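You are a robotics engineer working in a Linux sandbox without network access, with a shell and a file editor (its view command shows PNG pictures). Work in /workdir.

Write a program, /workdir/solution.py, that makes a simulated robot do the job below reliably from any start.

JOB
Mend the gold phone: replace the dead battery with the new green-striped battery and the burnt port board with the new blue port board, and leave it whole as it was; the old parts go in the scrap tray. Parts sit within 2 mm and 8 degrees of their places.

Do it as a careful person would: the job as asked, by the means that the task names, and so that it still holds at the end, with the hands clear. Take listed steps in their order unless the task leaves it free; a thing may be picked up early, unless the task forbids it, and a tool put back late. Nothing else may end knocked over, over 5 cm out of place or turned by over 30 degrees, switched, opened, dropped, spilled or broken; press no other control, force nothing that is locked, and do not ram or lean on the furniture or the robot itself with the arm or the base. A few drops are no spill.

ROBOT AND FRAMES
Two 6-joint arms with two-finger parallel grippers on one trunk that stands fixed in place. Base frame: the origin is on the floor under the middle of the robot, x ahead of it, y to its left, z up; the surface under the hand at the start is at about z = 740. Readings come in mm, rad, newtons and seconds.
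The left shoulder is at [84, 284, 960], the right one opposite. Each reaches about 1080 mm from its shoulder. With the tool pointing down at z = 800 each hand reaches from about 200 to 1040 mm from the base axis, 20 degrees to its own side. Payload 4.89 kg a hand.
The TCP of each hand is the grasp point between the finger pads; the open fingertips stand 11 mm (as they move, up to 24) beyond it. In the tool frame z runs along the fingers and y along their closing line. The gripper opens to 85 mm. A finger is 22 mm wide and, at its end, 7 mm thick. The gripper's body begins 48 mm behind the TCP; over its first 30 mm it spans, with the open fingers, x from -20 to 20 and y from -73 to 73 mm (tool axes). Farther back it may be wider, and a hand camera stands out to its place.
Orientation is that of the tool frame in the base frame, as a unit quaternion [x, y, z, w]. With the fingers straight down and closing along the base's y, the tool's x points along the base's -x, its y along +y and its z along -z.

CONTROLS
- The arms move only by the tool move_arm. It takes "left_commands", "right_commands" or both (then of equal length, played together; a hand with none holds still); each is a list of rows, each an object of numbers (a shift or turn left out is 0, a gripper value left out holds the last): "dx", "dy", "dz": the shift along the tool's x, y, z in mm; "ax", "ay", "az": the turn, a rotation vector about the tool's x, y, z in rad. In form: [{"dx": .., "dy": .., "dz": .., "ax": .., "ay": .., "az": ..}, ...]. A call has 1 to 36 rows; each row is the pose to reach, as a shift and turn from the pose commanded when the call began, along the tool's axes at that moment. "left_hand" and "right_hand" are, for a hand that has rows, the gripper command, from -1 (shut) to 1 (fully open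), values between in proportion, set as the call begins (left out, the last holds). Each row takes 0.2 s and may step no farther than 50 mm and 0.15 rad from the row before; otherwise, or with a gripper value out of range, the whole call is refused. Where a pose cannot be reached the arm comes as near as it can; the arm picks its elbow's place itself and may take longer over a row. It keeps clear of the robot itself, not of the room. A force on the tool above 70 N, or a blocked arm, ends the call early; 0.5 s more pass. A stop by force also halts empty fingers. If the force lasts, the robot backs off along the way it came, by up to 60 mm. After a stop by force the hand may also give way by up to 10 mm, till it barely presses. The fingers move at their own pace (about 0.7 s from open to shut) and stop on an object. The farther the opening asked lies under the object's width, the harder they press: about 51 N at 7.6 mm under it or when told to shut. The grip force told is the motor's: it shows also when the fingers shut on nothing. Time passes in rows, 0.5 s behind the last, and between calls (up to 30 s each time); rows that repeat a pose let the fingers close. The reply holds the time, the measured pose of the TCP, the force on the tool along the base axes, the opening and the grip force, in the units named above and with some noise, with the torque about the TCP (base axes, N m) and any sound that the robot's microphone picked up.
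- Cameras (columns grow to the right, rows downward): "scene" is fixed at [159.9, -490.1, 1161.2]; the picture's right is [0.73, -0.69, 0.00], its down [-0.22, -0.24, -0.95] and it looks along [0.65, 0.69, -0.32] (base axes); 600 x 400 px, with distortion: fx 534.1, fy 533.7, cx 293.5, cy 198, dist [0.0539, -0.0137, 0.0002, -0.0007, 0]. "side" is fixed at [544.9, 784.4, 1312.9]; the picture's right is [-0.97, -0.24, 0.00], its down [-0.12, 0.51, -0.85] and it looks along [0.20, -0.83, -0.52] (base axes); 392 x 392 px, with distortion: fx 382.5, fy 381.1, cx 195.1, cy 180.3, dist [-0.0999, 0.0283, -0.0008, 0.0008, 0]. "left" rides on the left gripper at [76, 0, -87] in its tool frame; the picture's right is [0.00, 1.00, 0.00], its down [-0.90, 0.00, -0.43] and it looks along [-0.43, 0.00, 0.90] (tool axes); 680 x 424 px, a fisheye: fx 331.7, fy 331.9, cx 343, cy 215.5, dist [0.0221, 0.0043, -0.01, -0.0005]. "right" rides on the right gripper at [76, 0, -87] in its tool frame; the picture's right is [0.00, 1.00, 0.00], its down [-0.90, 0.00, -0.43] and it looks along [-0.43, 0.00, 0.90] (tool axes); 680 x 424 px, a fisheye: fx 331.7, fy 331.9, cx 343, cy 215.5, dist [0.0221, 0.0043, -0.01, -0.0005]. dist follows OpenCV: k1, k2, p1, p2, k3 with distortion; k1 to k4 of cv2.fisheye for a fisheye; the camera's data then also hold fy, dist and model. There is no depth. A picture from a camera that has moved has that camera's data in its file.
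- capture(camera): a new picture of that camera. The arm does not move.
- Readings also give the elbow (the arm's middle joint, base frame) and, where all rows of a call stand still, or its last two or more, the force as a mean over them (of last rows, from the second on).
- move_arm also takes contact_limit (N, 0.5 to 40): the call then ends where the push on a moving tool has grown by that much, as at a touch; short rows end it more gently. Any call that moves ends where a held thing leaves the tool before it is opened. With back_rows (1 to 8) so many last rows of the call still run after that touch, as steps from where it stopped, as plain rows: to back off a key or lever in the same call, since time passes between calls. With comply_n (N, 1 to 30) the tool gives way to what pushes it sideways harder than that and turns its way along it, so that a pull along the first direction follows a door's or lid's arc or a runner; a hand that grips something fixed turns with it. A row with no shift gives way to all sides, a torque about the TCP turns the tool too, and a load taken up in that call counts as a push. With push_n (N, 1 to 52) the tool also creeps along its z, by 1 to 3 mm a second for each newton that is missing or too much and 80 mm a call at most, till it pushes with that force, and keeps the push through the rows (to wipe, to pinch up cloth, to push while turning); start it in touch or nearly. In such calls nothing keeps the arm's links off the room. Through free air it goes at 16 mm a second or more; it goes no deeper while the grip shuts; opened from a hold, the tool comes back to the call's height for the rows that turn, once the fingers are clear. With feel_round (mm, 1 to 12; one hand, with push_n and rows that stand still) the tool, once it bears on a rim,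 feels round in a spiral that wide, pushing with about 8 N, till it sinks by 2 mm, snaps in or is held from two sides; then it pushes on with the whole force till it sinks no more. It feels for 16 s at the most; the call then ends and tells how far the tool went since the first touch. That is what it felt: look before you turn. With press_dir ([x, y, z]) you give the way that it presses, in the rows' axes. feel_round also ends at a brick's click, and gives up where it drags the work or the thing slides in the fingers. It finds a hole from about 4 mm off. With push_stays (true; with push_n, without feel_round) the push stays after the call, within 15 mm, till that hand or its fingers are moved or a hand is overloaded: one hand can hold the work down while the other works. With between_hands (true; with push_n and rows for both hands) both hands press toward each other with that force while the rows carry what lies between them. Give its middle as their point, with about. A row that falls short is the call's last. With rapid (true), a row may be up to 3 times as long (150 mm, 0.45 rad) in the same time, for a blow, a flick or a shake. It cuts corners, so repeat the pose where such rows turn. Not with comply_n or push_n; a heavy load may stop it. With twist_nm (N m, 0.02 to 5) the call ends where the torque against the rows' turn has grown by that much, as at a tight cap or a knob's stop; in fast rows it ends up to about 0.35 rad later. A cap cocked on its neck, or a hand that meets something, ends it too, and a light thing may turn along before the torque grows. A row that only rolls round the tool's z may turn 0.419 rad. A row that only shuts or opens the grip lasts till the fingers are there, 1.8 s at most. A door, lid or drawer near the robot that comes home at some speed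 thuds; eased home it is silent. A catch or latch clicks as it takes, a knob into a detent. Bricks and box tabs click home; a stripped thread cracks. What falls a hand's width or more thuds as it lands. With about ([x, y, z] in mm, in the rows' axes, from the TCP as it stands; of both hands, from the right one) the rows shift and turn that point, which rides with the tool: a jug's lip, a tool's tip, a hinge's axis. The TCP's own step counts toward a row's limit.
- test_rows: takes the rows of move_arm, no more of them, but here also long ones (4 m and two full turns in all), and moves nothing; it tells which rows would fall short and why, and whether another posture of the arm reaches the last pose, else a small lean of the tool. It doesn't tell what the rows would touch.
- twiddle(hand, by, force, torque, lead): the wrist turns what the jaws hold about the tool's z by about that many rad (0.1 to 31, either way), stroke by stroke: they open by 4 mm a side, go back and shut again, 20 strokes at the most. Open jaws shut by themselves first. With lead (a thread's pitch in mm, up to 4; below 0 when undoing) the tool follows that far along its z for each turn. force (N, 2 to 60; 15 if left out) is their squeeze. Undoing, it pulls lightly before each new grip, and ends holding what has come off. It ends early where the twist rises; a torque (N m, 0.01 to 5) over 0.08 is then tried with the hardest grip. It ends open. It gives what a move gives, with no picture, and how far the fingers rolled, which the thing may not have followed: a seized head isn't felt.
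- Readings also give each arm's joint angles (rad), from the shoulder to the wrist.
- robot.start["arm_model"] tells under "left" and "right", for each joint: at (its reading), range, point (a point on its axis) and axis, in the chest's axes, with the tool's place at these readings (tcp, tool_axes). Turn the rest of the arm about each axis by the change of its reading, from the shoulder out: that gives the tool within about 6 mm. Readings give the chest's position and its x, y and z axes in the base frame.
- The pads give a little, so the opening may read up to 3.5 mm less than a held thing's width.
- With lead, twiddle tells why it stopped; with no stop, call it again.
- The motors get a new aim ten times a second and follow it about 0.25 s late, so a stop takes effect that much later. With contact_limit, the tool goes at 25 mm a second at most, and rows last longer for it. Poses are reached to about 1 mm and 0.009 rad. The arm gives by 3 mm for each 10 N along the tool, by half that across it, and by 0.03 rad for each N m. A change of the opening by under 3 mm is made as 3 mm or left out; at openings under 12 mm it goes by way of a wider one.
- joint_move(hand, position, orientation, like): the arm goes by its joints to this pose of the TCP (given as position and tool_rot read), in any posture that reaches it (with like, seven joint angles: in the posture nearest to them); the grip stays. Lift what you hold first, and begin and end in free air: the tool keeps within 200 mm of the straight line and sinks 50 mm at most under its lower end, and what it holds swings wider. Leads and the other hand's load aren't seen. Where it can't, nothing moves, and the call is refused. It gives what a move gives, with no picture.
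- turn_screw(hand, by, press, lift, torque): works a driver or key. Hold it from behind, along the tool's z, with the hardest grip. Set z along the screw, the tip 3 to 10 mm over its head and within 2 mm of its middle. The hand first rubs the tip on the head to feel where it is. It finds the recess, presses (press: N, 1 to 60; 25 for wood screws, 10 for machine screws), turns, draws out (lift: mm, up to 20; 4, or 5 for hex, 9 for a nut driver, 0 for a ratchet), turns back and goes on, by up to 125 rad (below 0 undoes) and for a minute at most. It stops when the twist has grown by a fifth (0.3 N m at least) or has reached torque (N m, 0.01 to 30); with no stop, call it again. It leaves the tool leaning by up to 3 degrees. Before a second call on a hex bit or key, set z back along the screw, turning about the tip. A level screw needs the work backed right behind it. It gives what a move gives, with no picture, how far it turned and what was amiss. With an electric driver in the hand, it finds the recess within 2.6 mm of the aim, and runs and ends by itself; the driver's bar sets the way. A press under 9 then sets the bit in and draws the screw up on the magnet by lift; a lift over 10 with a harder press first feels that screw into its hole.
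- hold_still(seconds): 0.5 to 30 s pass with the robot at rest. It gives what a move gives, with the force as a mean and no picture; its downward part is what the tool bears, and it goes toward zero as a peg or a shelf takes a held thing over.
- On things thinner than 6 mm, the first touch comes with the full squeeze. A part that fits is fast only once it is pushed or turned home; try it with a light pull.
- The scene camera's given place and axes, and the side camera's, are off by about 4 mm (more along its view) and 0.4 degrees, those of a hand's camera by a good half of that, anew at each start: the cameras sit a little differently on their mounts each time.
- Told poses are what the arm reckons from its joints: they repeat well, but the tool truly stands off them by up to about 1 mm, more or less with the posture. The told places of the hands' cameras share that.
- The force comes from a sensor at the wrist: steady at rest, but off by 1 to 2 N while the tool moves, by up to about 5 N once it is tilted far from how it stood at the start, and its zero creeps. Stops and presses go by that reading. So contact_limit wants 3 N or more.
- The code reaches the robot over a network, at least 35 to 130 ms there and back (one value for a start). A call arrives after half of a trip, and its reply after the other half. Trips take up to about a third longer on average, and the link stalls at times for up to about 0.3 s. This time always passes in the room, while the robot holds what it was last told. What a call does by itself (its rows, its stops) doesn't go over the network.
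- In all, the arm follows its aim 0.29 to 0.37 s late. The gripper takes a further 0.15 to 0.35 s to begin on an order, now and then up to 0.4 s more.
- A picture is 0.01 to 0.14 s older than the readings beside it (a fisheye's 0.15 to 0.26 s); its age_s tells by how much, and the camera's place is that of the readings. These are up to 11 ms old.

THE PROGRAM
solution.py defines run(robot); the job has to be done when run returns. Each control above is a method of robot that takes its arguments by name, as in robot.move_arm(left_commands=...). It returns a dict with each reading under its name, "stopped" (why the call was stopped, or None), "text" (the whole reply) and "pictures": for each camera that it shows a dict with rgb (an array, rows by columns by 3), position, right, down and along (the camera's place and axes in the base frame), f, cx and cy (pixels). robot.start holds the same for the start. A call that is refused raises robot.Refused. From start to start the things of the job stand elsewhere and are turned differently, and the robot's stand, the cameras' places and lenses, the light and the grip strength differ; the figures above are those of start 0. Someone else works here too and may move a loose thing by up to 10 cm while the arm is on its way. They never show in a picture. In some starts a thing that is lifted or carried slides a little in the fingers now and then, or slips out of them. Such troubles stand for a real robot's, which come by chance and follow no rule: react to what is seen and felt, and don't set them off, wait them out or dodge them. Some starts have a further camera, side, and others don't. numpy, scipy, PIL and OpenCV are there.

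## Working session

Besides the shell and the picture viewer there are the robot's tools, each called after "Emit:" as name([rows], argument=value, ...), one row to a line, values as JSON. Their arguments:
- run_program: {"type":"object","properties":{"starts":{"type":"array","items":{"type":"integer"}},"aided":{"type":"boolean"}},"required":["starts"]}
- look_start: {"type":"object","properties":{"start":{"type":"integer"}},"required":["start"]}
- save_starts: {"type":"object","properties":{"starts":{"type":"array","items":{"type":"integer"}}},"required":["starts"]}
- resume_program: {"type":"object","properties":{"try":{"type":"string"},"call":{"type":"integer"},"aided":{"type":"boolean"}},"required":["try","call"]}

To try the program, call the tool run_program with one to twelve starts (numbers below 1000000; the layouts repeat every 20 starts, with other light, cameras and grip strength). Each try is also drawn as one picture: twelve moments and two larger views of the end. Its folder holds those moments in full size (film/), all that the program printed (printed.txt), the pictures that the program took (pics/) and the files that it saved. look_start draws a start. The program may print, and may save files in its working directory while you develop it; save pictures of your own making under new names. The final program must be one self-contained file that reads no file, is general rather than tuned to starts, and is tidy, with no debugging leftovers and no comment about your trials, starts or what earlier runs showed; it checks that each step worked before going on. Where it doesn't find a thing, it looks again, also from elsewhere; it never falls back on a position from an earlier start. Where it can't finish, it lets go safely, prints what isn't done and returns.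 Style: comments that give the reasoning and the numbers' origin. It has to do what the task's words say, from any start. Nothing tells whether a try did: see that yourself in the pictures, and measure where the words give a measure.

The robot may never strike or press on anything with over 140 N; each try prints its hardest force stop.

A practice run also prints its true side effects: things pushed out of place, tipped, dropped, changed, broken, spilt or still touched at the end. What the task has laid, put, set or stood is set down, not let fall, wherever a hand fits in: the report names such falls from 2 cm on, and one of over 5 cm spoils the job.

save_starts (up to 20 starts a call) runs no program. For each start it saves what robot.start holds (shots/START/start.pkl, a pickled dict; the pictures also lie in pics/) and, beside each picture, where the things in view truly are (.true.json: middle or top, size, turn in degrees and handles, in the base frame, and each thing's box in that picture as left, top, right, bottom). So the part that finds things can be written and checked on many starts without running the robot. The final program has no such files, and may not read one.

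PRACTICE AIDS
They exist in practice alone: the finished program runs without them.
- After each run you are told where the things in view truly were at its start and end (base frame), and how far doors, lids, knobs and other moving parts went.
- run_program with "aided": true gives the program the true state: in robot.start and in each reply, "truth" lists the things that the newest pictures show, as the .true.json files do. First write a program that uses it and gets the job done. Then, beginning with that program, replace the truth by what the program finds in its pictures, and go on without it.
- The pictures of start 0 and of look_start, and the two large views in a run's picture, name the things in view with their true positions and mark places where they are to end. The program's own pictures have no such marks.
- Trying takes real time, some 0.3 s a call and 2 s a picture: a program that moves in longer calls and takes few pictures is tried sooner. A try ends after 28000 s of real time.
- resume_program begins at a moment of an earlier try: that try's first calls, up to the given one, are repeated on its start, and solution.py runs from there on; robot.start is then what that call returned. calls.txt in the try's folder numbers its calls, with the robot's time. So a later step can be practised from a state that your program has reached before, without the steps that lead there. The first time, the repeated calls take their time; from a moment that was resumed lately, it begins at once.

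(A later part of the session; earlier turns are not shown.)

```bash
cd /workdir && cat src/d_job.py
```

```text
# ---------------------------------------------------------------- the job

# Where the camera looks down from when it searches: (x, y, the hand's yaw). Each covers about
# 300 mm around it; the yaws differ so that the fingers hide different things.
LOOKOUTS = ((700, 130, 0), (700, 30, 90), (540, 300, 0), (540, -20, 0), (760, 400, 90))
# The views of the phone that calibrate the camera: (back, aside, the hand's yaw and pitch).
SURVEY = ((0, 0, 90, -20), (0, 0, 0, -20), (10, -80, 0, -20), (10, 80, 0, -20), (60, 0, 0, 0),
          (0, 60, -90, 0), (0, 0, -90, -20))
# Where to try next when a part lands on the rim of its seat, which catches it from about 1 mm off.
NUDGES = ((0, 0), (0.9, 0), (-0.9, 0), (0, 0.9), (0, -0.9), (1.2, 1.2), (-1.2, 1.2), (-1.2, -1.2), (1.2, -1.2))


class Repair:
    """The left arm does the work; only it reaches the phone, the spares and the tray alike."""

    def __init__(self, robot):
        self.robot = robot
        self.arm = Arm(robot, 'left')
        self.eye = inverse(self.arm.pose) @ told_pose(robot.capture(camera='left')['pictures']['left'])
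        self.mount = np.eye(4)
        self.bench = BENCH
        self.phone = None       # the frame of the closed shell
        self.places = {}        # where each thing was last seen, or let go
        self.seats = {}         # each part's pose in the whole phone
        self.left = {}          # where a part was set down by touch
        self.taken = set()      # the parts that have left it
        self.part = None        # what the hand holds
        self.held = None        # its pose in the tool frame

    # ------------------------------------------------------------ moving

    def move(self, *goals, **how):
        """Move; True if a touch ended it. Any other stop is a mishap."""
        stop = self.arm.move(*goals, **how)
        if self.part and (self.arm.opening < self.part.width - 4 or 'left the tool' in (stop or '')):
            part, self.part = self.part, None
            self.places[part] = self.arm.pose @ self.held
            raise Mishap(f'the {part.name} slipped out of the fingers')
        if stop and stop != TOUCH:
            raise Mishap(f'the arm was stopped: {stop}')
        return bool(stop)

    def within_reach(self, pose):
        excess, outward = self.arm.overreach(pose)
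        return shifted(pose, *(-max(excess, 0.0) * outward))

    def cruising(self, pose):
        """The pose at a height from which the hand may go anywhere."""
        if not self.part:
            return at_height(pose, max(pose[2, 3], CRUISE))
        # The phone is the highest thing around; the load's lowest corner passes 5 mm over it.
        x, y = self.part.looks.half
        corners = [(i * x, j * y, -self.part.thickness) for i in (-1, 1) for j in (-1, 1)]
        return shifted(pose, dz=self.phone[2, 3] + 5 - apply(pose @ self.held, corners)[:, 2].min())

    def travel(self, goal, opening=None):
        """Up, across and down. Loads go no higher than they must, in case they slip."""
        here = self.arm.aim
        up, over = self.cruising(here), self.cruising(goal)
        # The hand turns by way of yaw 0, since the wrist cannot roll through 180 degrees.
        yaws = yaw_of(up), yaw_of(over)
        leans = [level(0, 0, 0, -yaw) @ pose for yaw, pose in zip(yaws, (up, over))]
        rows = np.ceil(max(np.linalg.norm(over[:3, 3] - up[:3, 3]) / 38, abs(yaws[1] - yaws[0]) / 7))
        across = []
        for share in np.arange(1, rows) / max(rows, 1):
            axes = (level(0, 0, 0, np.interp(share, (0, 1), yaws)) @ between(*leans, share))[:3, :3]
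            across.append(self.within_reach(pose_of(axes, between(up, over, share)[:3, 3])))
        # A corner is given twice, or the arm would cut it.
        self.move(up, up, *across, over, over, goal, step=48, rest=2, opening=opening)

    def lift(self, by):
        self.move(shifted(self.arm.aim, dz=by), rest=1)

    def lower(self, goal, beyond):
        """Come down till something touches or the hand is `beyond` mm under the goal: its height over it.

        The first stages each take out most of the error that friction leaves in the arm's pose.
        """
        for above in (7.0, 5.0, 3.5):
            if self.arm.z > goal[2, 3] + above - 1:
                if self.move(shifted(goal, dz=above), step=4, heed=0.7, contact_limit=5):
                    self.lift(2)
                    break
        self.move(shifted(goal, dz=-beyond), step=0.5, heed=0.0, contact_limit=3)
        note('   lower', np.round(self.arm.pose[:3, 3] - goal[:3, 3], 2), np.round(np.degrees(turn_of(self.arm.pose @ inverse(goal))), 2), self.arm.force)  # DEV
        return self.arm.z - goal[2, 3]

    def feel(self, part, pose):
        """Touch the middle of the part with shut fingertips, and stay there: its pose at that height."""
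        goal = pose @ pose_of(hand_axes(part.turn), (0, 0, fingertips(0)))
        if apart(self.arm.aim, goal) > 3 or self.arm.opening > 3:
            self.travel(at_height(goal, CRUISE), opening=0)
        return shifted(pose, dz=self.lower(goal, pose[2, 3] - self.bench + 4))

    # ------------------------------------------------------------ looking

    def look(self):
        picture = self.robot.capture(camera='left')['pictures']['left']
        log_picture(self)  # DEV
        return View(picture, self.eye, self.mount, self.arm.opening)

    def look_down(self, x, y, height, yaw, pitch=-20.0):
        """A picture from over (x, y). The camera looks 25 degrees ahead of the fingers, so they lean back."""
        # At a yaw of 90 that lean brings the wrist toward its shoulder, for things far to the right.
        for axes in (hand_axes(np.clip(wrap(yaw), -125, 100), pitch), hand_axes(90, pitch)):
            goal = pose_of(axes, (min(x, FARTHEST), y, BENCH + height) - axes @ self.eye[:3, 3])
            if self.arm.overreach(goal)[0] < 0:
                break
        self.travel(self.within_reach(goal), opening=85)
        return self.look()

    def look_closely(self, part, guess):
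        """The part's pose if it is at the guess or within the 10 cm that it may have been moved."""
        looks = part.looks
        for _ in range(3):
            view = self.look_down(*guess[:2, 3], 340 if part is TRAY else 165, yaw_of(guess) + part.turn)
            pose = recognise(view, looks, guess, 10, 20)
            if pose is not None:
                return pose
            # It may lie on the mat, on a rest or on the jig; a match bears about 6 mm of error in height.
            for raised in (0, 12, 24):
                pose = recognise(view, looks, at_height(guess, self.bench + part.thickness + raised), 120)
                if pose is not None:
                    break
            else:
                return None
            guess = pose
        return None

    def find(self, part):
        """The part's pose: sought where it was last, then from the lookouts."""
        note('find', part.name)  # DEV
        last = self.places.get(part)
        pose = None if last is None else self.look_closely(part, last)
        for x, y, yaw in LOOKOUTS:
            if pose is not None:
                break
            view = self.look_down(x, y, 340, yaw)
            middle = level(x, y, self.bench + part.thickness + 10, 0 if last is None else yaw_of(last))
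            # From this far a pixel is a millimetre, too coarse to ask much of the edges.
            for guess in candidates(view, part.looks, middle, 280, least_share=0.2)[:3]:
                if pose is None and guess[0, 3] < FARTHEST + 130:
                    pose = self.look_closely(part, guess)
        if pose is None:
            raise Trouble(f'the {part.name} is nowhere to be seen')
        self.places[part] = pose
        return pose

    def survey_phone(self):
        """Find the phone, feel its height and calibrate the hand's camera on it."""
        seen = self.find(SHELL)
        rough = self.feel(SHELL, seen)
        # What the phone's height by sight is off by, the camera's is: that gives the first guess.
        self.mount = shifted(self.mount, dz=seen[2, 3] - rough[2, 3])
        views, poses, tools = [], [], []
        for back, aside, yaw, pitch in SURVEY:
            view = self.look_down(*apply(rough, (-back, aside, 0))[:2], 160, yaw_of(rough) + yaw, pitch)
            for pose in candidates(view, SHELL.looks, rough, 12, 6, least_share=0.35)[:1]:
                views.append(view)
                poses.append(pose)
                tools.append(self.arm.pose)
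        if len(views) < len(SURVEY) - 1:
            raise Mishap('the phone could not be measured')
        self.eye, bias = hand_eye(tools, [view.told for view in views])
        self.arm.rebase(bias)
        note('eye', np.round(self.eye[:3, 3], 2), np.round(bias, 2))  # DEV
        self.mount, self.phone, share = calibrate(views, SHELL.looks, poses, rough[2, 3])
        note('calshare', share)  # DEV
        if share < 0.72:
            raise Mishap('the views of the phone do not agree')
        self.bench = rough[2, 3] - 31.3    # jig and phone stand that high
        self.places[SHELL] = self.phone
        note('STATE', self.mount.tolist(), self.phone.tolist(), self.eye.tolist())  # DEV

    def free_spot(self, part):
        """A place for the part on bare mat, between the robot and the jig, with room for the fingers."""
        area = at_height(self.phone @ level(-200, 150, 0), self.bench)
        cell, half = 3.0, (105, 240)
        view = self.look_down(*apply(area, (20, 0, 0))[:2], 300, yaw_of(area))
        plan = np.nan_to_num(view.plan(area, *half, cell))
        # The mat is told by its hue, which the arm's shadow leaves alone; scratches are filtered out.
        hue = cv2.medianBlur(plan / (plan.sum(axis=2, keepdims=True) + 1), 3)
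        bare = np.uint8(np.abs(hue - np.median(hue, axis=(0, 1))).sum(axis=2) < 0.08)
        footprint = np.ones(2 * np.int32((part.looks.half + 15) / cell) + 1, np.uint8)
        room = cell * cv2.distanceTransform(cv2.erode(bare, footprint, borderValue=0), cv2.DIST_L2, 5)
        if not room.any():
            raise Trouble(f'there is no room on the mat for the {part.name}')
        spots = apply(area, grid_of(*half, cell))
        way = np.linalg.norm(spots - self.phone[:3, 3], axis=2)
        best = np.argmax(np.where(room > 0, np.minimum(room, 25) - 0.05 * way, -np.inf))
        return level(*spots.reshape(-1, 3)[best], yaw_of(area))

    # ------------------------------------------------------------ handling

    def take(self, part):
        """Find the part, feel how high it lies, grip it, note how it sits in the hand and lift it."""
        pose = self.find(part)
        seat, left = self.phone @ part.seat, self.left.get(part)
        built_in = part not in self.taken and apart(pose, seat) < 2.5
        if built_in:
            pose = self.feel(part, seat)
            self.lift(8)
            self.move(shifted(pose @ part.grip, dz=part.depth + 6), rest=4, opening=part.opening)
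        else:
            if left is None or apart(pose, left) > 3:
                # A touch may make a loose part skid, so it is looked at once more.
                left = self.feel(part, pose @ level(37 * (part is RIBBON), 0, 0))
                pose = self.find(part)
                if apart(pose, left) > 15 + 37 * (part is RIBBON):
                    raise Mishap(f'the {part.name} has moved')
            pose = at_height(pose, left[2, 3])
            self.travel(shifted(pose @ part.grip, dz=part.depth + 6), opening=part.opening)
        note('felt', part.name, np.round(pose[:3, 3], 2), 'over table seat', round(pose[2, 3] - seat[2, 3], 2), 'over bench', round(pose[2, 3] - self.bench, 2))  # DEV
        self.left.pop(part, None)
        seen, share = fit(self.look(), part.looks, pose)
        log_fit('hover', part, pose, seen, share)  # DEV
        if share < 0.35:
            raise Mishap(f'the {part.name} is not where it was a moment ago')
        if built_in:
            self.seats[part] = pose
        else:
            pose = seen
        if part.depth - self.lower(pose @ part.grip, 2.0 if part is MOTOR and built_in else 0.2) < 2.3:
            raise Mishap(f'something keeps the fingers from the {part.name}')
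        if part is MOTOR and built_in:
            self.move(shifted(self.arm.aim, dz=-3), heed=0.0)
            note('   preload', self.arm.force, round(pose[2, 3] - self.arm.z + fingertips(19), 2))  # DEV
        self.arm.set_opening(0)
        note('   width', self.arm.opening)  # DEV
        if abs(self.arm.opening - part.width) > 2.5:
            self.arm.set_opening(part.opening)
            raise Mishap(f'the fingers missed the {part.name}')
        view = self.look()
        # The jaws centre and square the part; only its place along the pads is left to be seen.
        squared = at_height(view.tool @ inverse(part.grip), pose[2, 3])
        pose = squared @ level(*(part.along[:2] * (inverse(squared) @ pose)[:2, 3]), 0)
        seen, share = fit(view, part.looks, pose, free=part.along)
        log_fit('gripped', part, pose, seen, share)  # DEV
        log_fit('gripfree', part, pose, *fit(view, part.looks, pose))  # DEV
        self.part, self.held = part, inverse(view.tool) @ seen
        note('   held', np.round((self.held @ part.grip)[:3, 3], 2), np.round(np.degrees(turn_of(self.held @ part.grip)), 2))  # DEV
        # Clips let go at up to 40 N, by when the arm has given 14 mm and more.
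        self.arm.sounds.clear()
        slack = self.arm.force[2]
        self.move(shifted(self.arm.aim, dz=10), step=2, heed=0.0)
        for _ in range(3):
            if self.arm.force[2] < slack - 6 - 8 * (part is MOTOR):
                self.move(shifted(self.arm.aim, dz=5), step=2, heed=0.0)
        self.taken.add(part)
        note('   pulled', self.arm.sounds, self.arm.force, np.round(self.arm.pose[:3, 3] - view.tool[:3, 3], 1))  # DEV

    def release(self):
        part, self.part = self.part, None
        self.places[part] = self.arm.pose @ self.held
        self.arm.set_opening(part.opening)
        self.lift(12)

    def set_down(self, spot, give_way=False):
        """Put the held part on the surface at the spot, by touch."""
        pose = shifted(spot, dz=self.part.thickness)
        goal = pose @ inverse(self.held)
        excess, outward = self.arm.overreach(goal)
        if excess > 0:
            # The hand leans out to get there; the part then touches with one edge first.
            lean = Rotation.from_rotvec(min(excess / 220, 0.6) * np.array([outward[1], -outward[0], 0]))
            goal = pose_of(lean.as_matrix() @ pose[:3, :3], pose[:3, 3]) @ inverse(self.held)
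        self.travel(self.cruising(goal))
        height = self.lower(goal, 10)
        if give_way and height > 10 + max(excess, 0) / 8:
            raise Mishap(f'something is in the way under the {self.part.name}')
        self.left[self.part] = self.arm.pose @ self.held
        self.release()

    def scrap(self, tray, along):
        """Lay the held part in the tray, `along` mm from its middle, and see that it lies there."""
        part = self.part
        if abs(yaw_of(tray)) > 90:
            tray = tray @ level(0, 0, 0, 180)
        # The tray's floor is 21 mm under its rim. The jaws open along the tray's length.
        self.set_down(at_height(tray, self.bench + 4) @ level(-5, along, 0, -part.turn), give_way=True)
        if not self.in_tray(part):
            raise Mishap(f'the {part.name} is not in the tray')

    def in_tray(self, part):
        inside = inverse(self.find(TRAY)) @ self.find(part)
        return bool(np.all(np.abs(inside[:2, 3]) < TRAY.looks.half - 10))

    def insert(self, seat):
        """Lower the held part into its seat, let go, and press it home if it has clips."""
        part = self.part
        self.travel(self.cruising(seat @ inverse(self.held)))
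        view = self.look()
        expected = view.tool @ self.held
        seen, share = fit(view, part.looks, expected, free=part.along)
        log_fit('carried', part, expected, seen, share)  # DEV
        if share < 0.15 or apart(seen, expected) > 0.9:
            raise Mishap(f'the {part.name} has slid in the fingers')
        self.arm.sounds.clear()
        # The motor's brackets stop the fingertips 2.7 mm under its top.
        early = max((self.held @ part.grip)[2, 3] * -1 + part.depth - 2.7, 0) if part is MOTOR else part.rides
        note('   early', round(early, 2))  # DEV
        for x, y in NUDGES:
            if self.lower(seat @ level(x, y, 0) @ inverse(self.held), 2) < early + 0.55:
                break
            self.lift(4)
        else:
            raise Mishap(f'the {part.name} does not drop into its seat')
        if part.rides:
            # Enough for the light clips, and well under the 27 N at which a part slides up in the jaws.
            self.move(shifted(self.arm.aim, dz=-10), step=0.5, heed=0.0, contact_limit=10)
            note('   pressed held', np.round((self.arm.pose @ self.held)[:3, 3] - seat[:3, 3], 2), self.arm.force, self.arm.sounds)  # DEV
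        self.release()
        pose = self.find(part)
        log_fit('placed', part, seat, pose, 1)  # DEV
        if apart(pose, seat) > 1.5 or abs(wrap(yaw_of(pose) - yaw_of(seat))) > 4:
            raise Mishap(f'the {part.name} lies askew')
        self.press_home(part, seat)

    def press_home(self, part, seat):
        """Press harder and harder till the clips snap; the part must then lie as low as it did before."""
        height = self.feel(part, seat)[2, 3] - seat[2, 3]
        note('   proud', part.name, round(height, 2), self.arm.sounds)  # DEV
        if part.rides and not self.arm.heard('snap'):
            touch, slack = self.arm.aim, self.arm.force[2]
            # The arm is a spring of about 2 N a mm, and push fits take up to 45 N.
            for depth in range(6, 34, 3):
                self.move(shifted(touch, dz=-depth), step=1.5, heed=0.0)
                note('   press', np.round(self.arm.z - fingertips(0) - seat[2, 3], 2), self.arm.force, self.arm.sounds)  # DEV
                if self.arm.heard('snap') or self.arm.force[2] - slack > 52:
                    break
            self.move(shifted(touch, dz=5), step=6)
            height = self.feel(part, seat)[2, 3] - seat[2, 3]
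            note('   proud', part.name, round(height, 2), self.arm.sounds)  # DEV
        self.lift(12)
        if height > 0.6:
            raise Mishap(f'the {part.name} stands {height:.1f} mm proud')

    def bring(self, part, put):
        """Take the part and put it somewhere; after a mishap, lay it on the mat and begin anew."""
        note('=====', part.name)  # DEV
        for _ in range(6):
            spot = self.free_spot(part)
            try:
                return put(spot)
            except Mishap as mishap:
                print(f'{mishap}; trying again')
                self.recover(spot)
        raise Trouble(f'the {part.name} could not be put in its place')

    def recover(self, spot):
        try:
            self.lift(10)
            if self.part:
                self.set_down(spot)
        except Mishap as mishap:
            print(mishap)

    # ------------------------------------------------------------ the steps

    def take_off(self, part):
        def put(spot):
            self.take(part)
            self.set_down(spot)
        self.places[part] = self.phone @ part.seat
        self.bring(part, put)

    def throw_out(self, part, along):
        def put(_):
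            tray = self.find(TRAY)
            self.take(part)
            self.scrap(tray, along)
        self.places.setdefault(part, self.phone @ part.seat)
        self.bring(part, put)

    def put_in(self, part, seat):
        def put(_):
            self.take(part)
            self.insert(seat)
        self.seats[part] = seat
        self.bring(part, put)


def run(robot):
    start_log()  # DEV
    Arm(robot, 'right').move(pose_of(hand_axes(0), (500, -500, 1050)))
    job = Repair(robot)
    job.survey_phone()
    for thing in (NEW_BATTERY, NEW_BOARD, TRAY):
        job.find(thing)
    for part in (SHELL, SPEAKER, GUARD, RETAINER, RIBBON):
        job.take_off(part)
    job.throw_out(OLD_BATTERY, -14)
    job.take_off(MOTOR)
    job.throw_out(OLD_BOARD, 46)
    job.put_in(NEW_BOARD, job.seats[OLD_BOARD])
    job.put_in(MOTOR, job.seats[MOTOR])
    job.put_in(NEW_BATTERY, job.seats[OLD_BATTERY])
    for part in (RIBBON, RETAINER, GUARD, SPEAKER, SHELL):
        job.put_in(part, job.seats[part])
    job.travel(pose_of(hand_axes(0), (560, 300, 1000)), opening=85)
```

```bash
cd /workdir && cat ed.py lg.sh vt.py build.sh; ls runs | tail -20; grep -n '!!' runs/029_start*/log.txt | cut -c1-170
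```

```text
A,B,C,D='/workdir/src/a_motion.py','/workdir/src/b_vision.py','/workdir/src/c_parts.py','/workdir/src/d_job.py'
def sub(f,a,b):
    s=open(f).read(); assert s.count(a)==1,(f,s.count(a),a); open(f,'w').write(s.replace(a,b))
#!/bin/bash
# lg.sh run from-pattern nth lines
f=/workdir/runs/$1/log.txt
n=$(grep -n -- "$2" $f | sed -n "${3:-1}p" | cut -d: -f1)
tail -n +$n $f | grep -v "^   cand\|gripfree\|^STATE" | cut -c1-${5:-150} | head -${4:-60}
import sys;sys.path.insert(0,'/workdir')
import json,os,glob,re,ast
for f in ('a_motion','dev','b_vision','c_parts'): exec(open(f'/workdir/src/{f}.py').read())
PARTS={p.name:p for p in list(globals().values()) if isinstance(p,Part)}
def loadpic(png):
    d=json.load(open(png[:-4]+'.json')); d={k:(np.array(v) if isinstance(v,list) else v) for k,v in d.items()}
    d['rgb']=cv2.imread(png)[:,:,::-1].copy(); return d
class Run:
    def __init__(s,name):
        s.name=name;f=f'/workdir/runs/{name}/log.txt';s.lines=open(f if os.path.exists(f) else f.replace('log.txt','printed.txt')).read().splitlines()
        fs=sorted(glob.glob(f'/workdir/runs/{name}/pics/*_left.png'),key=lambda f:int(os.path.basename(f).split('_')[0]))
        s.files=[f for f in fs if '/000_' not in f]   # index 0 is the eye capture
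        s.open={int(l.split()[1]):float(l.split()[2]) for l in s.lines if l.startswith('PIC')}
        st=[l for l in s.lines if l.startswith('STATE')]
        if st: s.mount,s.phone,s.eye=(np.array(a) for a in ast.literal_eval(st[-1][6:].replace(']] [[',']],[[')))
    def view(s,n,mount=None): return View(loadpic(s.files[n]),s.eye,s.mount if mount is None else mount,s.open[n])
    def fits(s):
        n=0
        for l in s.lines:
            if l.startswith('PIC'): n=int(l.split()[1])
            if l.startswith('   FIT'):
                a=[x.strip() for x in l.split('|')];yield n,a[0][4:],PARTS[a[1]],level(*ast.literal_eval(a[3][3:])),a[2]
def show(view,frame,hx,hy,cell,looks=None,pose=None,grid=True,reach=.7,gamma=1):
    im=np.clip(np.nan_to_num(view.plan(frame,hx,hy,cell)),0,255);im=(255*(im/255)**gamma).astype(np.uint8)[::-1,::-1,::-1].copy()
    H,W=im.shape[:2]
    def px(x,y): return (int(round((W-1)/2-y/cell)),int(round((H-1)/2-x/cell)))
    if grid:
        for g in range(-int(hx//5)*5,int(hx)+1,5):
            u,v=px(g,hy);cv2.line(im,(0,v),(6,v),(0,255,255),1);cv2.putText(im,str(g),(8,v+4),0,.35,(0,255,255),1)
        for g in range(-int(hy//5)*5,int(hy)+1,5):
            u,v=px(hx,g);cv2.line(im,(u,0),(u,6),(0,255,255),1)
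            if g%10==0: cv2.putText(im,str(g),(u-8,18),0,.35,(0,255,255),1)
    if looks is not None:
        idx,off,w,n=find_edges(view,looks,pose,reach);o=dict(zip(idx,off))
        P=apply(pose,looks.points);C=view.camera[:3,3]
        P=apply(inverse(frame),P);C=apply(inverse(frame),C);P=C+(P-C)*(C[2]/(C[2]-P[:,2]))[:,None]
        for i,p in enumerate(P):
            cv2.circle(im,px(p[0],p[1]),1,(255,0,255) if i not in o else (0,255,0) if abs(o[i])<.4 else (0,0,255),-1)
    return im
def tile(ims,cols,out='/workdir/tmp/m.png'):
    rows=[]
    for k in range(0,len(ims),cols):
        r=ims[k:k+cols];h=max(i.shape[0] for i in r);rows.append(np.hstack([cv2.copyMakeBorder(i,0,h-i.shape[0],0,2,0) for i in r]))
    w=max(r.shape[1] for r in rows);cv2.imwrite(out,np.vstack([cv2.copyMakeBorder(r,0,2,0,w-r.shape[1],0) for r in rows]))
#!/bin/bash
cd /workdir
cat src/a_motion.py src/dev.py src/b_vision.py src/c_parts.py src/d_job.py > solution.py
python -c "import ast;ast.parse(open('solution.py').read())"
022_start5
022_start7
023_start5
024_start0
025_start0
026_start0
027_start0
027_start1
027_start2
027_start3
028_start0
028_start2
028_start4
028_start5
029_start1
029_start3
029_start6
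029_start7
029_start8
029_start9
runs/029_start3/log.txt:354:!! the ribbon bridge does not drop into its seat; trying again
runs/029_start3/log.txt:383:!! the ribbon bridge does not drop into its seat; trying again
runs/029_start3/log.txt:412:!! the ribbon bridge does not drop into its seat; trying again
runs/029_start3/log.txt:441:!! the ribbon bridge does not drop into its seat; trying again
runs/029_start3/log.txt:470:!! the ribbon bridge does not drop into its seat; trying again
runs/029_start3/log.txt:499:!! the ribbon bridge does not drop into its seat; trying again
runs/029_start6/log.txt:234:!! the burnt port board slipped out of the fingers; trying again
runs/029_start6/log.txt:251:!! the burnt port board is not where it was a moment ago; trying again
runs/029_start6/log.txt:271:!! the fingers missed the burnt port board; trying again
runs/029_start6/log.txt:290:!! the fingers missed the burnt port board; trying again
runs/029_start6/log.txt:307:!! the burnt port board is not where it was a moment ago; trying again
runs/029_start6/log.txt:327:!! the fingers missed the burnt port board; trying again
runs/029_start7/log.txt:336:!! the green-striped battery does not drop into its seat; trying again
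runs/029_start7/log.txt:365:!! the green-striped battery does not drop into its seat; trying again
runs/029_start7/log.txt:394:!! the green-striped battery does not drop into its seat; trying again
runs/029_start7/log.txt:423:!! the green-striped battery does not drop into its seat; trying again
runs/029_start7/log.txt:425:!! the green-striped battery slipped out of the fingers
runs/029_start7/log.txt:461:!! the green-striped battery does not drop into its seat; trying again
runs/029_start7/log.txt:473:!! the fingers missed the green-striped battery; trying again
runs/029_start8/log.txt:373:!! the steel retainer does not drop into its seat; trying again
runs/029_start8/log.txt:402:!! the steel retainer does not drop into its seat; trying again
runs/029_start8/log.txt:415:!! the fingers missed the steel retainer; trying again
runs/029_start8/log.txt:537:!! the gold back shell does not drop into its seat; trying again
runs/029_start8/log.txt:566:!! the gold back shell does not drop into its seat; trying again
runs/029_start8/log.txt:595:!! the gold back shell does not drop into its seat; trying again
runs/029_start8/log.txt:624:!! the gold back shell does not drop into its seat; trying again
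```

```bash
cd /workdir && grep -v '^PIC\|cand' runs/029_start8/log.txt | cut -c1-190 | sed -n 1,260p
```

```text
find gold back shell
   lower [ 0.07 -0.39  5.57] [-0.    0.11 -0.11] [-0.1  0.5  1.3]
eye [ 75.6    0.04 -87.1 ] [-0.11 -0.95  0.  ]
calibrate [-1.13 -1.21 -5.27 -0.38  0.06  0.19  0.85 -0.77 -0.03] 0.21025741961369385
calshare 0.898876404494382
STATE [[0.9999979537654409, -0.0019236579214401235, 0.0006261031324229397, -1.1303334888095082], [0.0019212798622113875, 0.9999910218699565, 0.0037768853796642595, -1.2062914177244515], [-0.
find green-striped battery
find blue port board
find scrap tray
===== gold back shell
find gold back shell
   lower [-0.11 -0.56 -0.1 ] [-0.    0.23 -0.01] [0.3 0.1 1.2]
felt gold back shell [739.42 147.52 772.1 ] over table seat -0.1 over bench 31.2
   FIT hover | gold back shell | [-0.45 -0.04  0.  ] -0.09 0.89 | at [739.42, 147.52, 772.1, 0.01]
   lower [ 0.29 -0.36  0.  ] [ 0.46  0.11 -0.01] [0.1 0.4 0. ]
   width 58.1
   FIT gripped | gold back shell | [-0.2  0.   0. ] 0.0 0.78 | at [739.42, 147.48, 772.1, 0.04]
   FIT gripfree | gold back shell | [-0.2   0.11  0.  ] -0.01 0.79 | at [739.42, 147.48, 772.1, 0.04]
   held [ 0.18 -0.    0.18] [ 0. -0.  0.]
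   pulled ['heard: pop'] [-0.1  0.3 -0.8] [ 0.4 -0.2 14.4]
   lower [0.33 0.18 0.22] [ 0.11  0.34 -0.01] [0.3 0.3 0.7]
===== loudspeaker
find loudspeaker
   lower [ 0.09 -0.25 -0.15] [-0.    0.46  0.22] [0.3 0.3 0.8]
felt loudspeaker [690.42 147.51 770.9 ] over table seat -0.15 over bench 30.0
   FIT hover | loudspeaker | [0.17 0.09 0.  ] 0.37 0.97 | at [690.42, 147.51, 770.9, 0.01]
   lower [-0.01  0.05 -0.66] [-0.    0.34 -0.36] [ 0.5  0.3 -0.1]
   width 45.8
   FIT gripped | loudspeaker | [-0.14  0.    0.  ] 0.0 0.86 | at [690.42, 147.59, 770.9, -0.24]
   FIT gripfree | loudspeaker | [-0.01  0.36  0.  ] 0.68 0.99 | at [690.42, 147.59, 770.9, -0.24]
   held [ 0.26 -0.   -0.87] [ 0. -0. -0.]
   pulled ['heard: pop'] [ 0.2  0.2 -1.1] [-0.3 -0.1 10.7]
   lower [-0.07 -0.03  0.11] [ 0.11 -0.11  0.1 ] [0.2 0.2 0.9]
===== board guard
find board guard
   lower [-0.41  0.83 -0.25] [-0.23 -0.23  0.33] [0.4 0.4 1.1]
felt board guard [784.42 147.53 770.8 ] over table seat -0.25 over bench 29.9
   FIT hover | board guard | [-0.18  0.08  0.  ] -0.53 0.85 | at [784.42, 147.53, 770.8, 0.01]
   lower [-0.01  0.02 -0.4 ] [0.11 0.   0.22] [ 0.3 -0.3  0.3]
   width 47.9
   FIT gripped | board guard | [-0.23  0.    0.  ] 0.0 0.89 | at [784.42, 147.31, 770.8, 0.2]
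   FIT gripfree | board guard | [-0.2   0.22  0.  ] -0.59 0.89 | at [784.42, 147.31, 770.8, 0.2]
   held [ 0.17  0.   -0.3 ] [0. 0. 0.]
   pulled ['heard: pop'] [ 0.3  0.3 -0.7] [ 0.5  0.1 10. ]
   lower [-0.38  0.09 -0.  ] [-0.    0.    0.22] [0.4 0.  0.4]
===== steel retainer
find steel retainer
   lower [-0.21 -0.17 -0.1 ] [ 0.11 -0.11 -0.01] [0.1 0.2 0.6]
felt steel retainer [770.62 148.92 769.8 ] over table seat -0.1 over bench 28.9
   FIT hover | steel retainer | [-0.63  0.09  0.  ] -0.44 1.0 | at [770.62, 148.92, 769.8, 0.01]
   lower [ 0.19 -0.27 -0.79] [0.11 0.   0.1 ] [-0.2  0.3  0.2]
   width 44.8
   FIT gripped | steel retainer | [-0.28 -0.    0.  ] 0.0 1.0 | at [770.62, 149.05, 769.8, 0.06]
   FIT gripfree | steel retainer | [-0.36  0.14  0.  ] -0.39 1.0 | at [770.62, 149.05, 769.8, 0.06]
   held [ 0.54 -0.   -0.34] [ 0. -0. -0.]
   pulled ['heard: pop'] [ 0.2  0.4 -0.2] [-0.2  0.1  9.7]
   lower [ 0.1  -0.04  0.55] [ 0.11 -0.34 -0.01] [0.1 0.1 0.7]
===== ribbon bridge
find ribbon bridge
   lower [ 0.19  0.04 -0.1 ] [-0.32  0.16  0.07] [0.5 0.1 0.8]
felt ribbon bridge [733.12 159.52 769.1 ] over table seat -0.1 over bench 28.2
   FIT hover | ribbon bridge | [-0.1  -0.45  0.  ] -0.06 0.78 | at [733.12, 159.52, 769.1, 0.01]
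   lower [-0.6   0.6   0.02] [-0.3  -0.09  0.06] [ 0.6 -0.9  1.4]
   width 80.8
   FIT gripped | ribbon bridge | [ 0.   -0.46  0.  ] -0.0 0.85 | at [733.28, 159.52, 769.1, 0.07]
   FIT gripfree | ribbon bridge | [-0.2  -0.43  0.  ] 0.15 0.87 | at [733.28, 159.52, 769.1, 0.07]
   held [-1.26 -0.    0.46] [0. 0. 0.]
   pulled ['heard: pop'] [ 0.8 -0.6  0.2] [-0.  -0.1  9. ]
   lower [ 0.13 -0.65 -0.45] [-0.21  0.16  0.01] [ 0.7 -0.7  1.1]
===== dead battery
find scrap tray
find dead battery
   lower [ 0.29 -0.06 -0.3 ] [-0.   0.   0.1] [0.1 0.3 0.8]
felt dead battery [733.42 147.52 768.1 ] over table seat -0.3 over bench 27.2
   FIT hover | dead battery | [0.54 0.08 0.  ] -0.33 0.82 | at [733.42, 147.52, 768.1, 0.01]
   lower [-0.31  0.54  0.3 ] [-0.    0.    0.33] [0.1 0.2 0.2]
   width 47.9
   FIT gripped | dead battery | [ 0.8 -0.   0. ] 0.0 0.77 | at [733.42, 147.82, 768.1, 0.33]
   FIT gripfree | dead battery | [0.82 0.02 0.  ] -0.54 0.82 | at [733.42, 147.82, 768.1, 0.33]
   held [-1.08  0.    0.46] [ 0.  0. -0.]
   pulled [] [ 0.  0. -1.] [-0.   0.1  9.7]
   lower [ 0.44 -0.39 -0.56] [-0.1   0.13  0.01] [0.3 0.8 0. ]
find scrap tray
find dead battery
===== buzzer motor
find buzzer motor
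   lower [ 0.49 -0.65  0.  ] [0.16 0.32 0.07] [0.3 0.1 0.4]
felt buzzer motor [690.62 134.71 769.  ] over table seat 0.0 over bench 28.1
   FIT hover | buzzer motor | [-0.03  0.5   0.  ] 0.08 0.98 | at [690.62, 134.71, 769.0, 0.01]
   lower [-0.11 -0.15  0.34] [-0.    0.16 -0.09] [0.  0.1 0.7]
   preload [-1.   0.5  5.9] 3.01
   width 14.0
   FIT gripped | buzzer motor | [0.   0.44 0.  ] -0.0 1.0 | at [691.1, 134.71, 769.0, -0.06]
   FIT gripfree | buzzer motor | [0.09 0.43 0.  ] 0.04 1.0 | at [691.1, 134.71, 769.0, -0.06]
   held [ 0.59 -0.    0.17] [-0. -0. -0.]
   pulled [] [ 0.   0.2 -1. ] [-0.6 -0.1  7. ]
   lower [ 0.14  0.67 -0.23] [0.   0.   0.39] [0.1 0.1 0. ]
===== burnt port board
find scrap tray
find burnt port board
   lower [ 0.39 -0.15  0.  ] [-0.08 -0.24 -0.01] [ 0.3 -0.1  0.7]
felt burnt port board [690.62 147.51 768.8 ] over table seat 0.0 over bench 27.9
   FIT hover | burnt port board | [ 0.19 -0.06  0.  ] -0.51 0.83 | at [690.62, 147.51, 768.8, 0.01]
   lower [-0.21  0.24  0.1 ] [-0.02 -0.4  -0.13] [ 0.2 -0.1  0.5]
   width 8.8
   FIT gripped | burnt port board | [ 0.   -0.36 -0.  ] -0.0 0.3 | at [690.35, 147.51, 768.8, -0.02]
   FIT gripfree | burnt port board | [-0.3 -0.4 -0. ] -1.52 0.23 | at [690.35, 147.51, 768.8, -0.02]
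   held [-0.77 -0.   -0.03] [-0.  0. -0.]
   pulled [] [ 0.7 -0.8 -0.2] [0.1 0.1 9.4]
   lower [ 0.25 -0.7  -0.  ] [ 0.01 -0.15  0.03] [0.6 0.6 0.4]
find scrap tray
find burnt port board
===== blue port board
find blue port board
   lower [ 0.39 -0.34  3.48] [0.01 0.16 0.1 ] [-0.3  0.1  0.5]
find blue port board
felt blue port board [565.45 -41.93 758.4 ] over table seat -10.4 over bench 17.5
   FIT hover | blue port board | [-0.13 -0.06  0.  ] -0.44 0.64 | at [565.45, -41.93, 758.4, -8.24]
   lower [-0.12 -0.15  0.2 ] [-0.15  0.04 -0.03] [ 0.5 -0.8  1.7]
   width 8.8
   FIT gripped | blue port board | [ 0.   -0.26  0.  ] 0.0 0.28 | at [565.45, -41.99, 758.4, -8.8]
   FIT gripfree | blue port board | [-0.44 -0.32  0.  ] -1.04 0.26 | at [565.45, -41.99, 758.4, -8.8]
   held [-0.17 -0.    0.28] [ 0. -0. -0.]
   pulled [] [ 0.5 -0.6 -0.4] [-0.6  0.2  8.8]
   FIT carried | blue port board | [0.   0.33 0.  ] 0.0 0.38 | at [689.93, 147.0, 781.18, -0.12]
   early 0.0
   lower [ 0.19 -0.08 -0.11] [-0.01  0.08 -0.01] [ 0.3 -0.8  1. ]
find blue port board
   FIT placed | blue port board | [0.46 0.32 1.05] 0.63 1 | at [690.62, 147.51, 768.8, 0.01]
   lower [-0.11  0.25 -0.1 ] [-0.08 -0.08 -0.17] [0.3 0.2 0.8]
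   proud blue port board -0.1 []
===== buzzer motor
find buzzer motor
felt buzzer motor [551.01 381.21 744.77] over table seat -24.23 over bench 3.87
   FIT hover | buzzer motor | [0.34 0.64 0.  ] -0.12 0.91 | at [551.01, 381.21, 744.77, 0.29]
   lower [-0.14  0.4  -0.13] [-0.08 -0.24 -0.01] [-0.1  0.   0.5]
   width 14.0
   FIT gripped | buzzer motor | [ 0.   -0.35  0.  ] -0.0 1.0 | at [551.09, 381.85, 744.77, 0.16]
   FIT gripfree | buzzer motor | [ 0.08 -0.36  0.  ] 0.29 1.0 | at [551.09, 381.85, 744.77, 0.16]
   held [-0.59  0.   -0.09] [-0. -0.  0.]
   pulled [] [-0.4  0.5 -1.2] [ 1.  -0.4  9.5]
   FIT carried | buzzer motor | [0.   0.04 0.  ] -0.0 1.0 | at [690.58, 134.36, 781.3, 0.16]
   early 0.49
   lower [-0.11  0.05  0.63] [-0.    0.16  0.07] [-0.1  0.1  0.4]
find buzzer motor
   FIT placed | buzzer motor | [-0.18 -0.17  0.61] -0.33 1 | at [690.62, 134.71, 769.0, 0.01]
   lower [ 0.19 -0.05 -0.2 ] [ 0.24 -0.08 -0.01] [0.6 0.  0.1]
   proud buzzer motor -0.2 []
===== green-striped battery
find green-striped battery
   lower [ 0.41 -0.43  1.43] [ 0.25  0.21 -0.1 ] [0.1 0.2 0.5]
find green-striped battery
felt green-striped battery [579.22  50.52 758.1 ] over table seat -10.3 over bench 17.2
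   FIT hover | green-striped battery | [-0.31  0.07  0.  ] -0.33 0.77 | at [579.22, 50.52, 758.1, -8.58]
   lower [-0.49  0.33 -0.2 ] [-0.13 -0.22  0.19] [ 0.  -0.2  0.2]
   width 47.9
   FIT gripped | green-striped battery | [ 0.25 -0.    0.  ] -0.0 0.9 | at [578.96, 50.84, 758.1, -8.69]
   FIT gripfree | green-striped battery | [0.32 0.15 0.  ] -0.3 0.83 | at [578.96, 50.84, 758.1, -8.69]
   held [-0.5 -0.   0.2] [ 0. -0.  0.]
   pulled [] [-0.1  0.  -1.4] [-0.1  0.3  9.4]
   FIT carried | green-striped battery | [ 0.  0. -0.] -0.0 0.91 | at [733.2, 147.96, 781.99, 0.0]
   early 0.0
   lower [0.39 0.14 0.1 ] [ 0.   -0.34 -0.01] [-0.2 -0.4  0.8]
find green-striped battery
   FIT placed | green-striped battery | [ 0.26  0.31 -1.31] -0.15 1 | at [733.42, 147.52, 768.1, 0.01]
   lower [-0.21 -0.46  0.2 ] [-0.11 -0.    0.1 ] [0.2 0.5 0.4]
   proud green-striped battery 0.2 []
===== ribbon bridge
find ribbon bridge
felt ribbon bridge [518.52 331.12 744.57] over table seat -24.63 over bench 3.67
   FIT hover | ribbon bridge | [ 0.25 -0.23 -0.  ] 0.07 0.89 | at [518.52, 331.12, 744.57, -0.04]
   lower [-0.18  0.2  -0.23] [ 0.16 -0.   -0.01] [ 0.3 -0.8  1. ]
   width 80.8
   FIT gripped | ribbon bridge | [-0.    0.25  0.  ] -0.0 0.92 | at [518.74, 330.88, 744.57, 0.04]
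   FIT gripfree | ribbon bridge | [-0.11  0.25  0.  ] -0.04 0.92 | at [518.74, 330.88, 744.57, 0.04]
   held [0.26 0.   0.31] [ 0. -0.  0.]
   pulled [] [-0.2 -0.7  0.2] [-0.1 -0.   9.5]
   FIT carried | ribbon bridge | [0.   0.02 0.  ] -0.0 0.88 | at [732.63, 159.41, 781.58, 0.03]
   early 1.3
   lower [0.5  0.03 1.39] [-0.21  0.16  0.01] [ 0.1 -1.   2.3]
   pressed held [ 0.27 -0.31  0.3 ] [ 0.5 -1.3  1.6] ['heard: snap']
find ribbon bridge
   FIT placed | ribbon bridge | [ 0.05 -0.07  0.03] -0.06 1 | at [733.12, 159.52, 769.1, 0.01]
   lower [0.29 0.24 0.  ] [-0.24  0.08  0.07] [-0.1 -0.1  1. ]
   proud ribbon bridge 0.0 ['heard: snap']
===== steel retainer
find steel retainer
felt steel retainer [602.3  345.36 745.9 ] over table seat -24.0 over bench 5.0
   FIT hover | steel retainer | [-0.1  0.3  0. ] 0.0 1.0 | at [602.3, 345.36, 745.9, 0.06]
   lower [ 0.32 -0.18 -0.14] [-0.34 -0.    0.05] [-0.1  0.   0.1]
   width 44.8
   FIT gripped | steel retainer | [-0.27 -0.    0.  ] 0.0 1.0 | at [602.2, 345.74, 745.9, 0.07]
   FIT gripfree | steel retainer | [-0.26  0.14  0.  ] 0.34 1.0 | at [602.2, 345.74, 745.9, 0.07]
   held [ 0.2  -0.   -0.35] [-0. -0. -0.]
   pulled [] [ 0.  -0.3 -0.6] [-0.  -0.2  9.3]
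   FIT carried | steel retainer | [0.07 0.   0.  ] 0.0 0.96 | at [769.57, 148.34, 780.93, -0.4]
   early 1.3
   lower [-0.21 -0.07  2.26] [0.23 0.   0.1 ] [-0.5  0.   0.8]
   lower [-0.71 -0.17  2.46] [-0.11  0.34  0.1 ] [-2.1  1.  -0.1]
   lower [0.49 0.23 2.26] [0.23 0.23 0.33] [0.1 0.  1.1]
   lower [-0.41 -0.47  2.36] [-0.11 -0.   -0.24] [-0.1  0.1  0.6]
   lower [-0.11  0.43  2.36] [-0.11 -0.   -0.24] [0.  0.5 0.4]
   lower [-0.01  0.23  2.36] [-0.23  0.11  0.1 ] [-0.1 -0.3  0.3]
   lower [ 0.49 -0.67  2.46] [ 0.11 -0.11  0.1 ] [-0.1 -0.7  0.6]
   lower [0.39 0.63 2.36] [ 0.23 -0.11  0.1 ] [0.4 1.6 0.8]
   lower [-1.01  0.63  3.16] [0.23 0.11 0.1 ] [-3.1  0.6 -0.4]
!! the steel retainer does not drop into its seat; trying again
   lower [-0.17  0.37  0.86] [ 0.11  0.34 -0.36] [ 0.1 -0.1 -0.2]
find steel retainer
felt steel retainer [554.58 345.75 746.3 ] over table seat -23.6 over bench 5.4
   FIT hover | steel retainer | [-0.78  0.27  0.  ] 0.15 1.0 | at [554.58, 345.75, 746.3, -0.35]
   lower [ 0.11 -0.11 -0.05] [-0.    0.   -0.03] [ 0.   0.2 -0.3]
   width 44.8
   FIT gripped | steel retainer | [-0.05  0.    0.  ] 0.0 0.98 | at [553.79, 346.09, 746.31, -0.16]
   FIT gripfree | steel retainer | [-0.05  0.18 -0.  ] -0.1 1.0 | at [553.79, 346.09, 746.31, -0.16]
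   held [ 0.16  0.   -0.79] [ 0. -0. -0.]
   pulled [] [-0.2  0.  -0.8] [ 0.2  0.5 10.2]
   FIT carried | steel retainer | [ 0.01  0.   -0.  ] 0.0 0.93 | at [770.42, 149.48, 781.48, 0.34]
   early 1.3
   lower [-0.47  0.03  2.5 ] [-0.34  0.23  0.33] [-2.   0.6  0.8]
   lower [-0.07  0.03  2.8 ] [-0.11 -0.34  0.33] [-0.5  0.2  0.8]
   lower [-0.47  0.03  2.7 ] [-0.    0.    0.33] [-0.1  0.5  0.5]
   lower [-0.77 -0.17  3.3 ] [-0.11 -0.   -0.13] [-0.6 -1.4 -0.3]
   lower [-0.67  0.53  2.7 ] [0.11 0.11 0.33] [-1.   1.3 -0.3]
   lower [-0.27 -0.27  2.8 ] [-0.    0.11 -0.24] [0.  0.5 0.9]
   lower [ 0.23 -0.67  2.8 ] [-0.    0.11  0.33] [-0.2 -0.4  0.6]
   lower [-0.07  0.43  3.  ] [ 0.23 -0.34  0.33] [-0.4  1.8  0.3]
   lower [-0.37  0.63  2.7 ] [-0.34 -0.11 -0.24] [-0.3  0.8  0.7]
!! the steel retainer does not drop into its seat; trying again
   lower [-0.12 -0.13  1.2 ] [ 0.    0.   -0.36] [-0.1  0.7  0.3]
find steel retainer
felt steel retainer [602.83 345.45 746.6 ] over table seat -23.3 over bench 5.7
   FIT hover | steel retainer | [-0.74  0.44  0.  ] 0.25 0.89 | at [602.83, 345.45, 746.6, -0.36]
   lower [-0.28 -0.13 -0.09] [ 0.23 -0.23  0.11] [ 0.3 -0.5 -0.5]
    mv 866.8 [609.6 345.9 764.5] -> [609.7, 344.9, 768.7] F [ 0.7 -0.1  0.1] w 25.2 {'left_hand': -1.0} stopped in row 1 (left hand): the force on the tool passed its limit at 70 N (the read
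   width 25.2
!! the fingers missed the steel retainer; trying again
find steel retainer
   lower [-0.31  0.15 -0.98] [ 0.46 -0.   -0.31] [ 0.   0.5 -0.4]
find steel retainer
felt steel retainer [603.21 355.26 745.3 ] over table seat -24.6 over bench 4.4
   FIT hover | steel retainer | [0.04 0.05 0.  ] -0.15 1.0 | at [603.21, 355.26, 745.3, -0.15]
   lower [ 0.26 -0.22 -0.09] [-0.11  0.23 -0.04] [-0.2  0.4 -0.5]
   width 44.8
   FIT gripped | steel retainer | [ 0.12  0.   -0.  ] 0.0 0.98 | at [603.25, 355.13, 745.3, -0.25]
   FIT gripfree | steel retainer | [ 0.13  0.15 -0.  ] 0.07 0.96 | at [603.25, 355.13, 745.3, -0.25]
   held [ 0.13 -0.    0.31] [ 0. -0.  0.]
   pulled [] [ 0.2  0.  -0.6] [-0.2 -0.3  9.4]
   FIT carried | steel retainer | [-0.  0.  0.] 0.0 0.96 | at [771.42, 149.48, 781.56, 0.27]
   early 1.3
   lower [0.16 0.23 1.49] [0.23 0.   0.22] [0.  0.1 0.9]
   pressed held [ 0.06 -0.23  0.19] [0.3 0.  1. ] ['heard: snap']
find steel retainer
   FIT placed | steel retainer | [-0.3  -0.15  0.29] 0.32 1 | at [770.62, 148.92, 769.8, 0.01]
   lower [ 0.29 -0.17  0.2 ] [ 0.11 -0.11  0.1 ] [0.3 0.5 0.4]
   proud steel retainer 0.2 ['heard: snap']
===== board guard
find board guard
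felt board guard [493.88 156.76 746.4 ] over table seat -24.65 over bench 5.5
   FIT hover | board guard | [ 0.06 -0.01  0.  ] 0.16 0.9 | at [493.88, 156.76, 746.4, 0.17]
```

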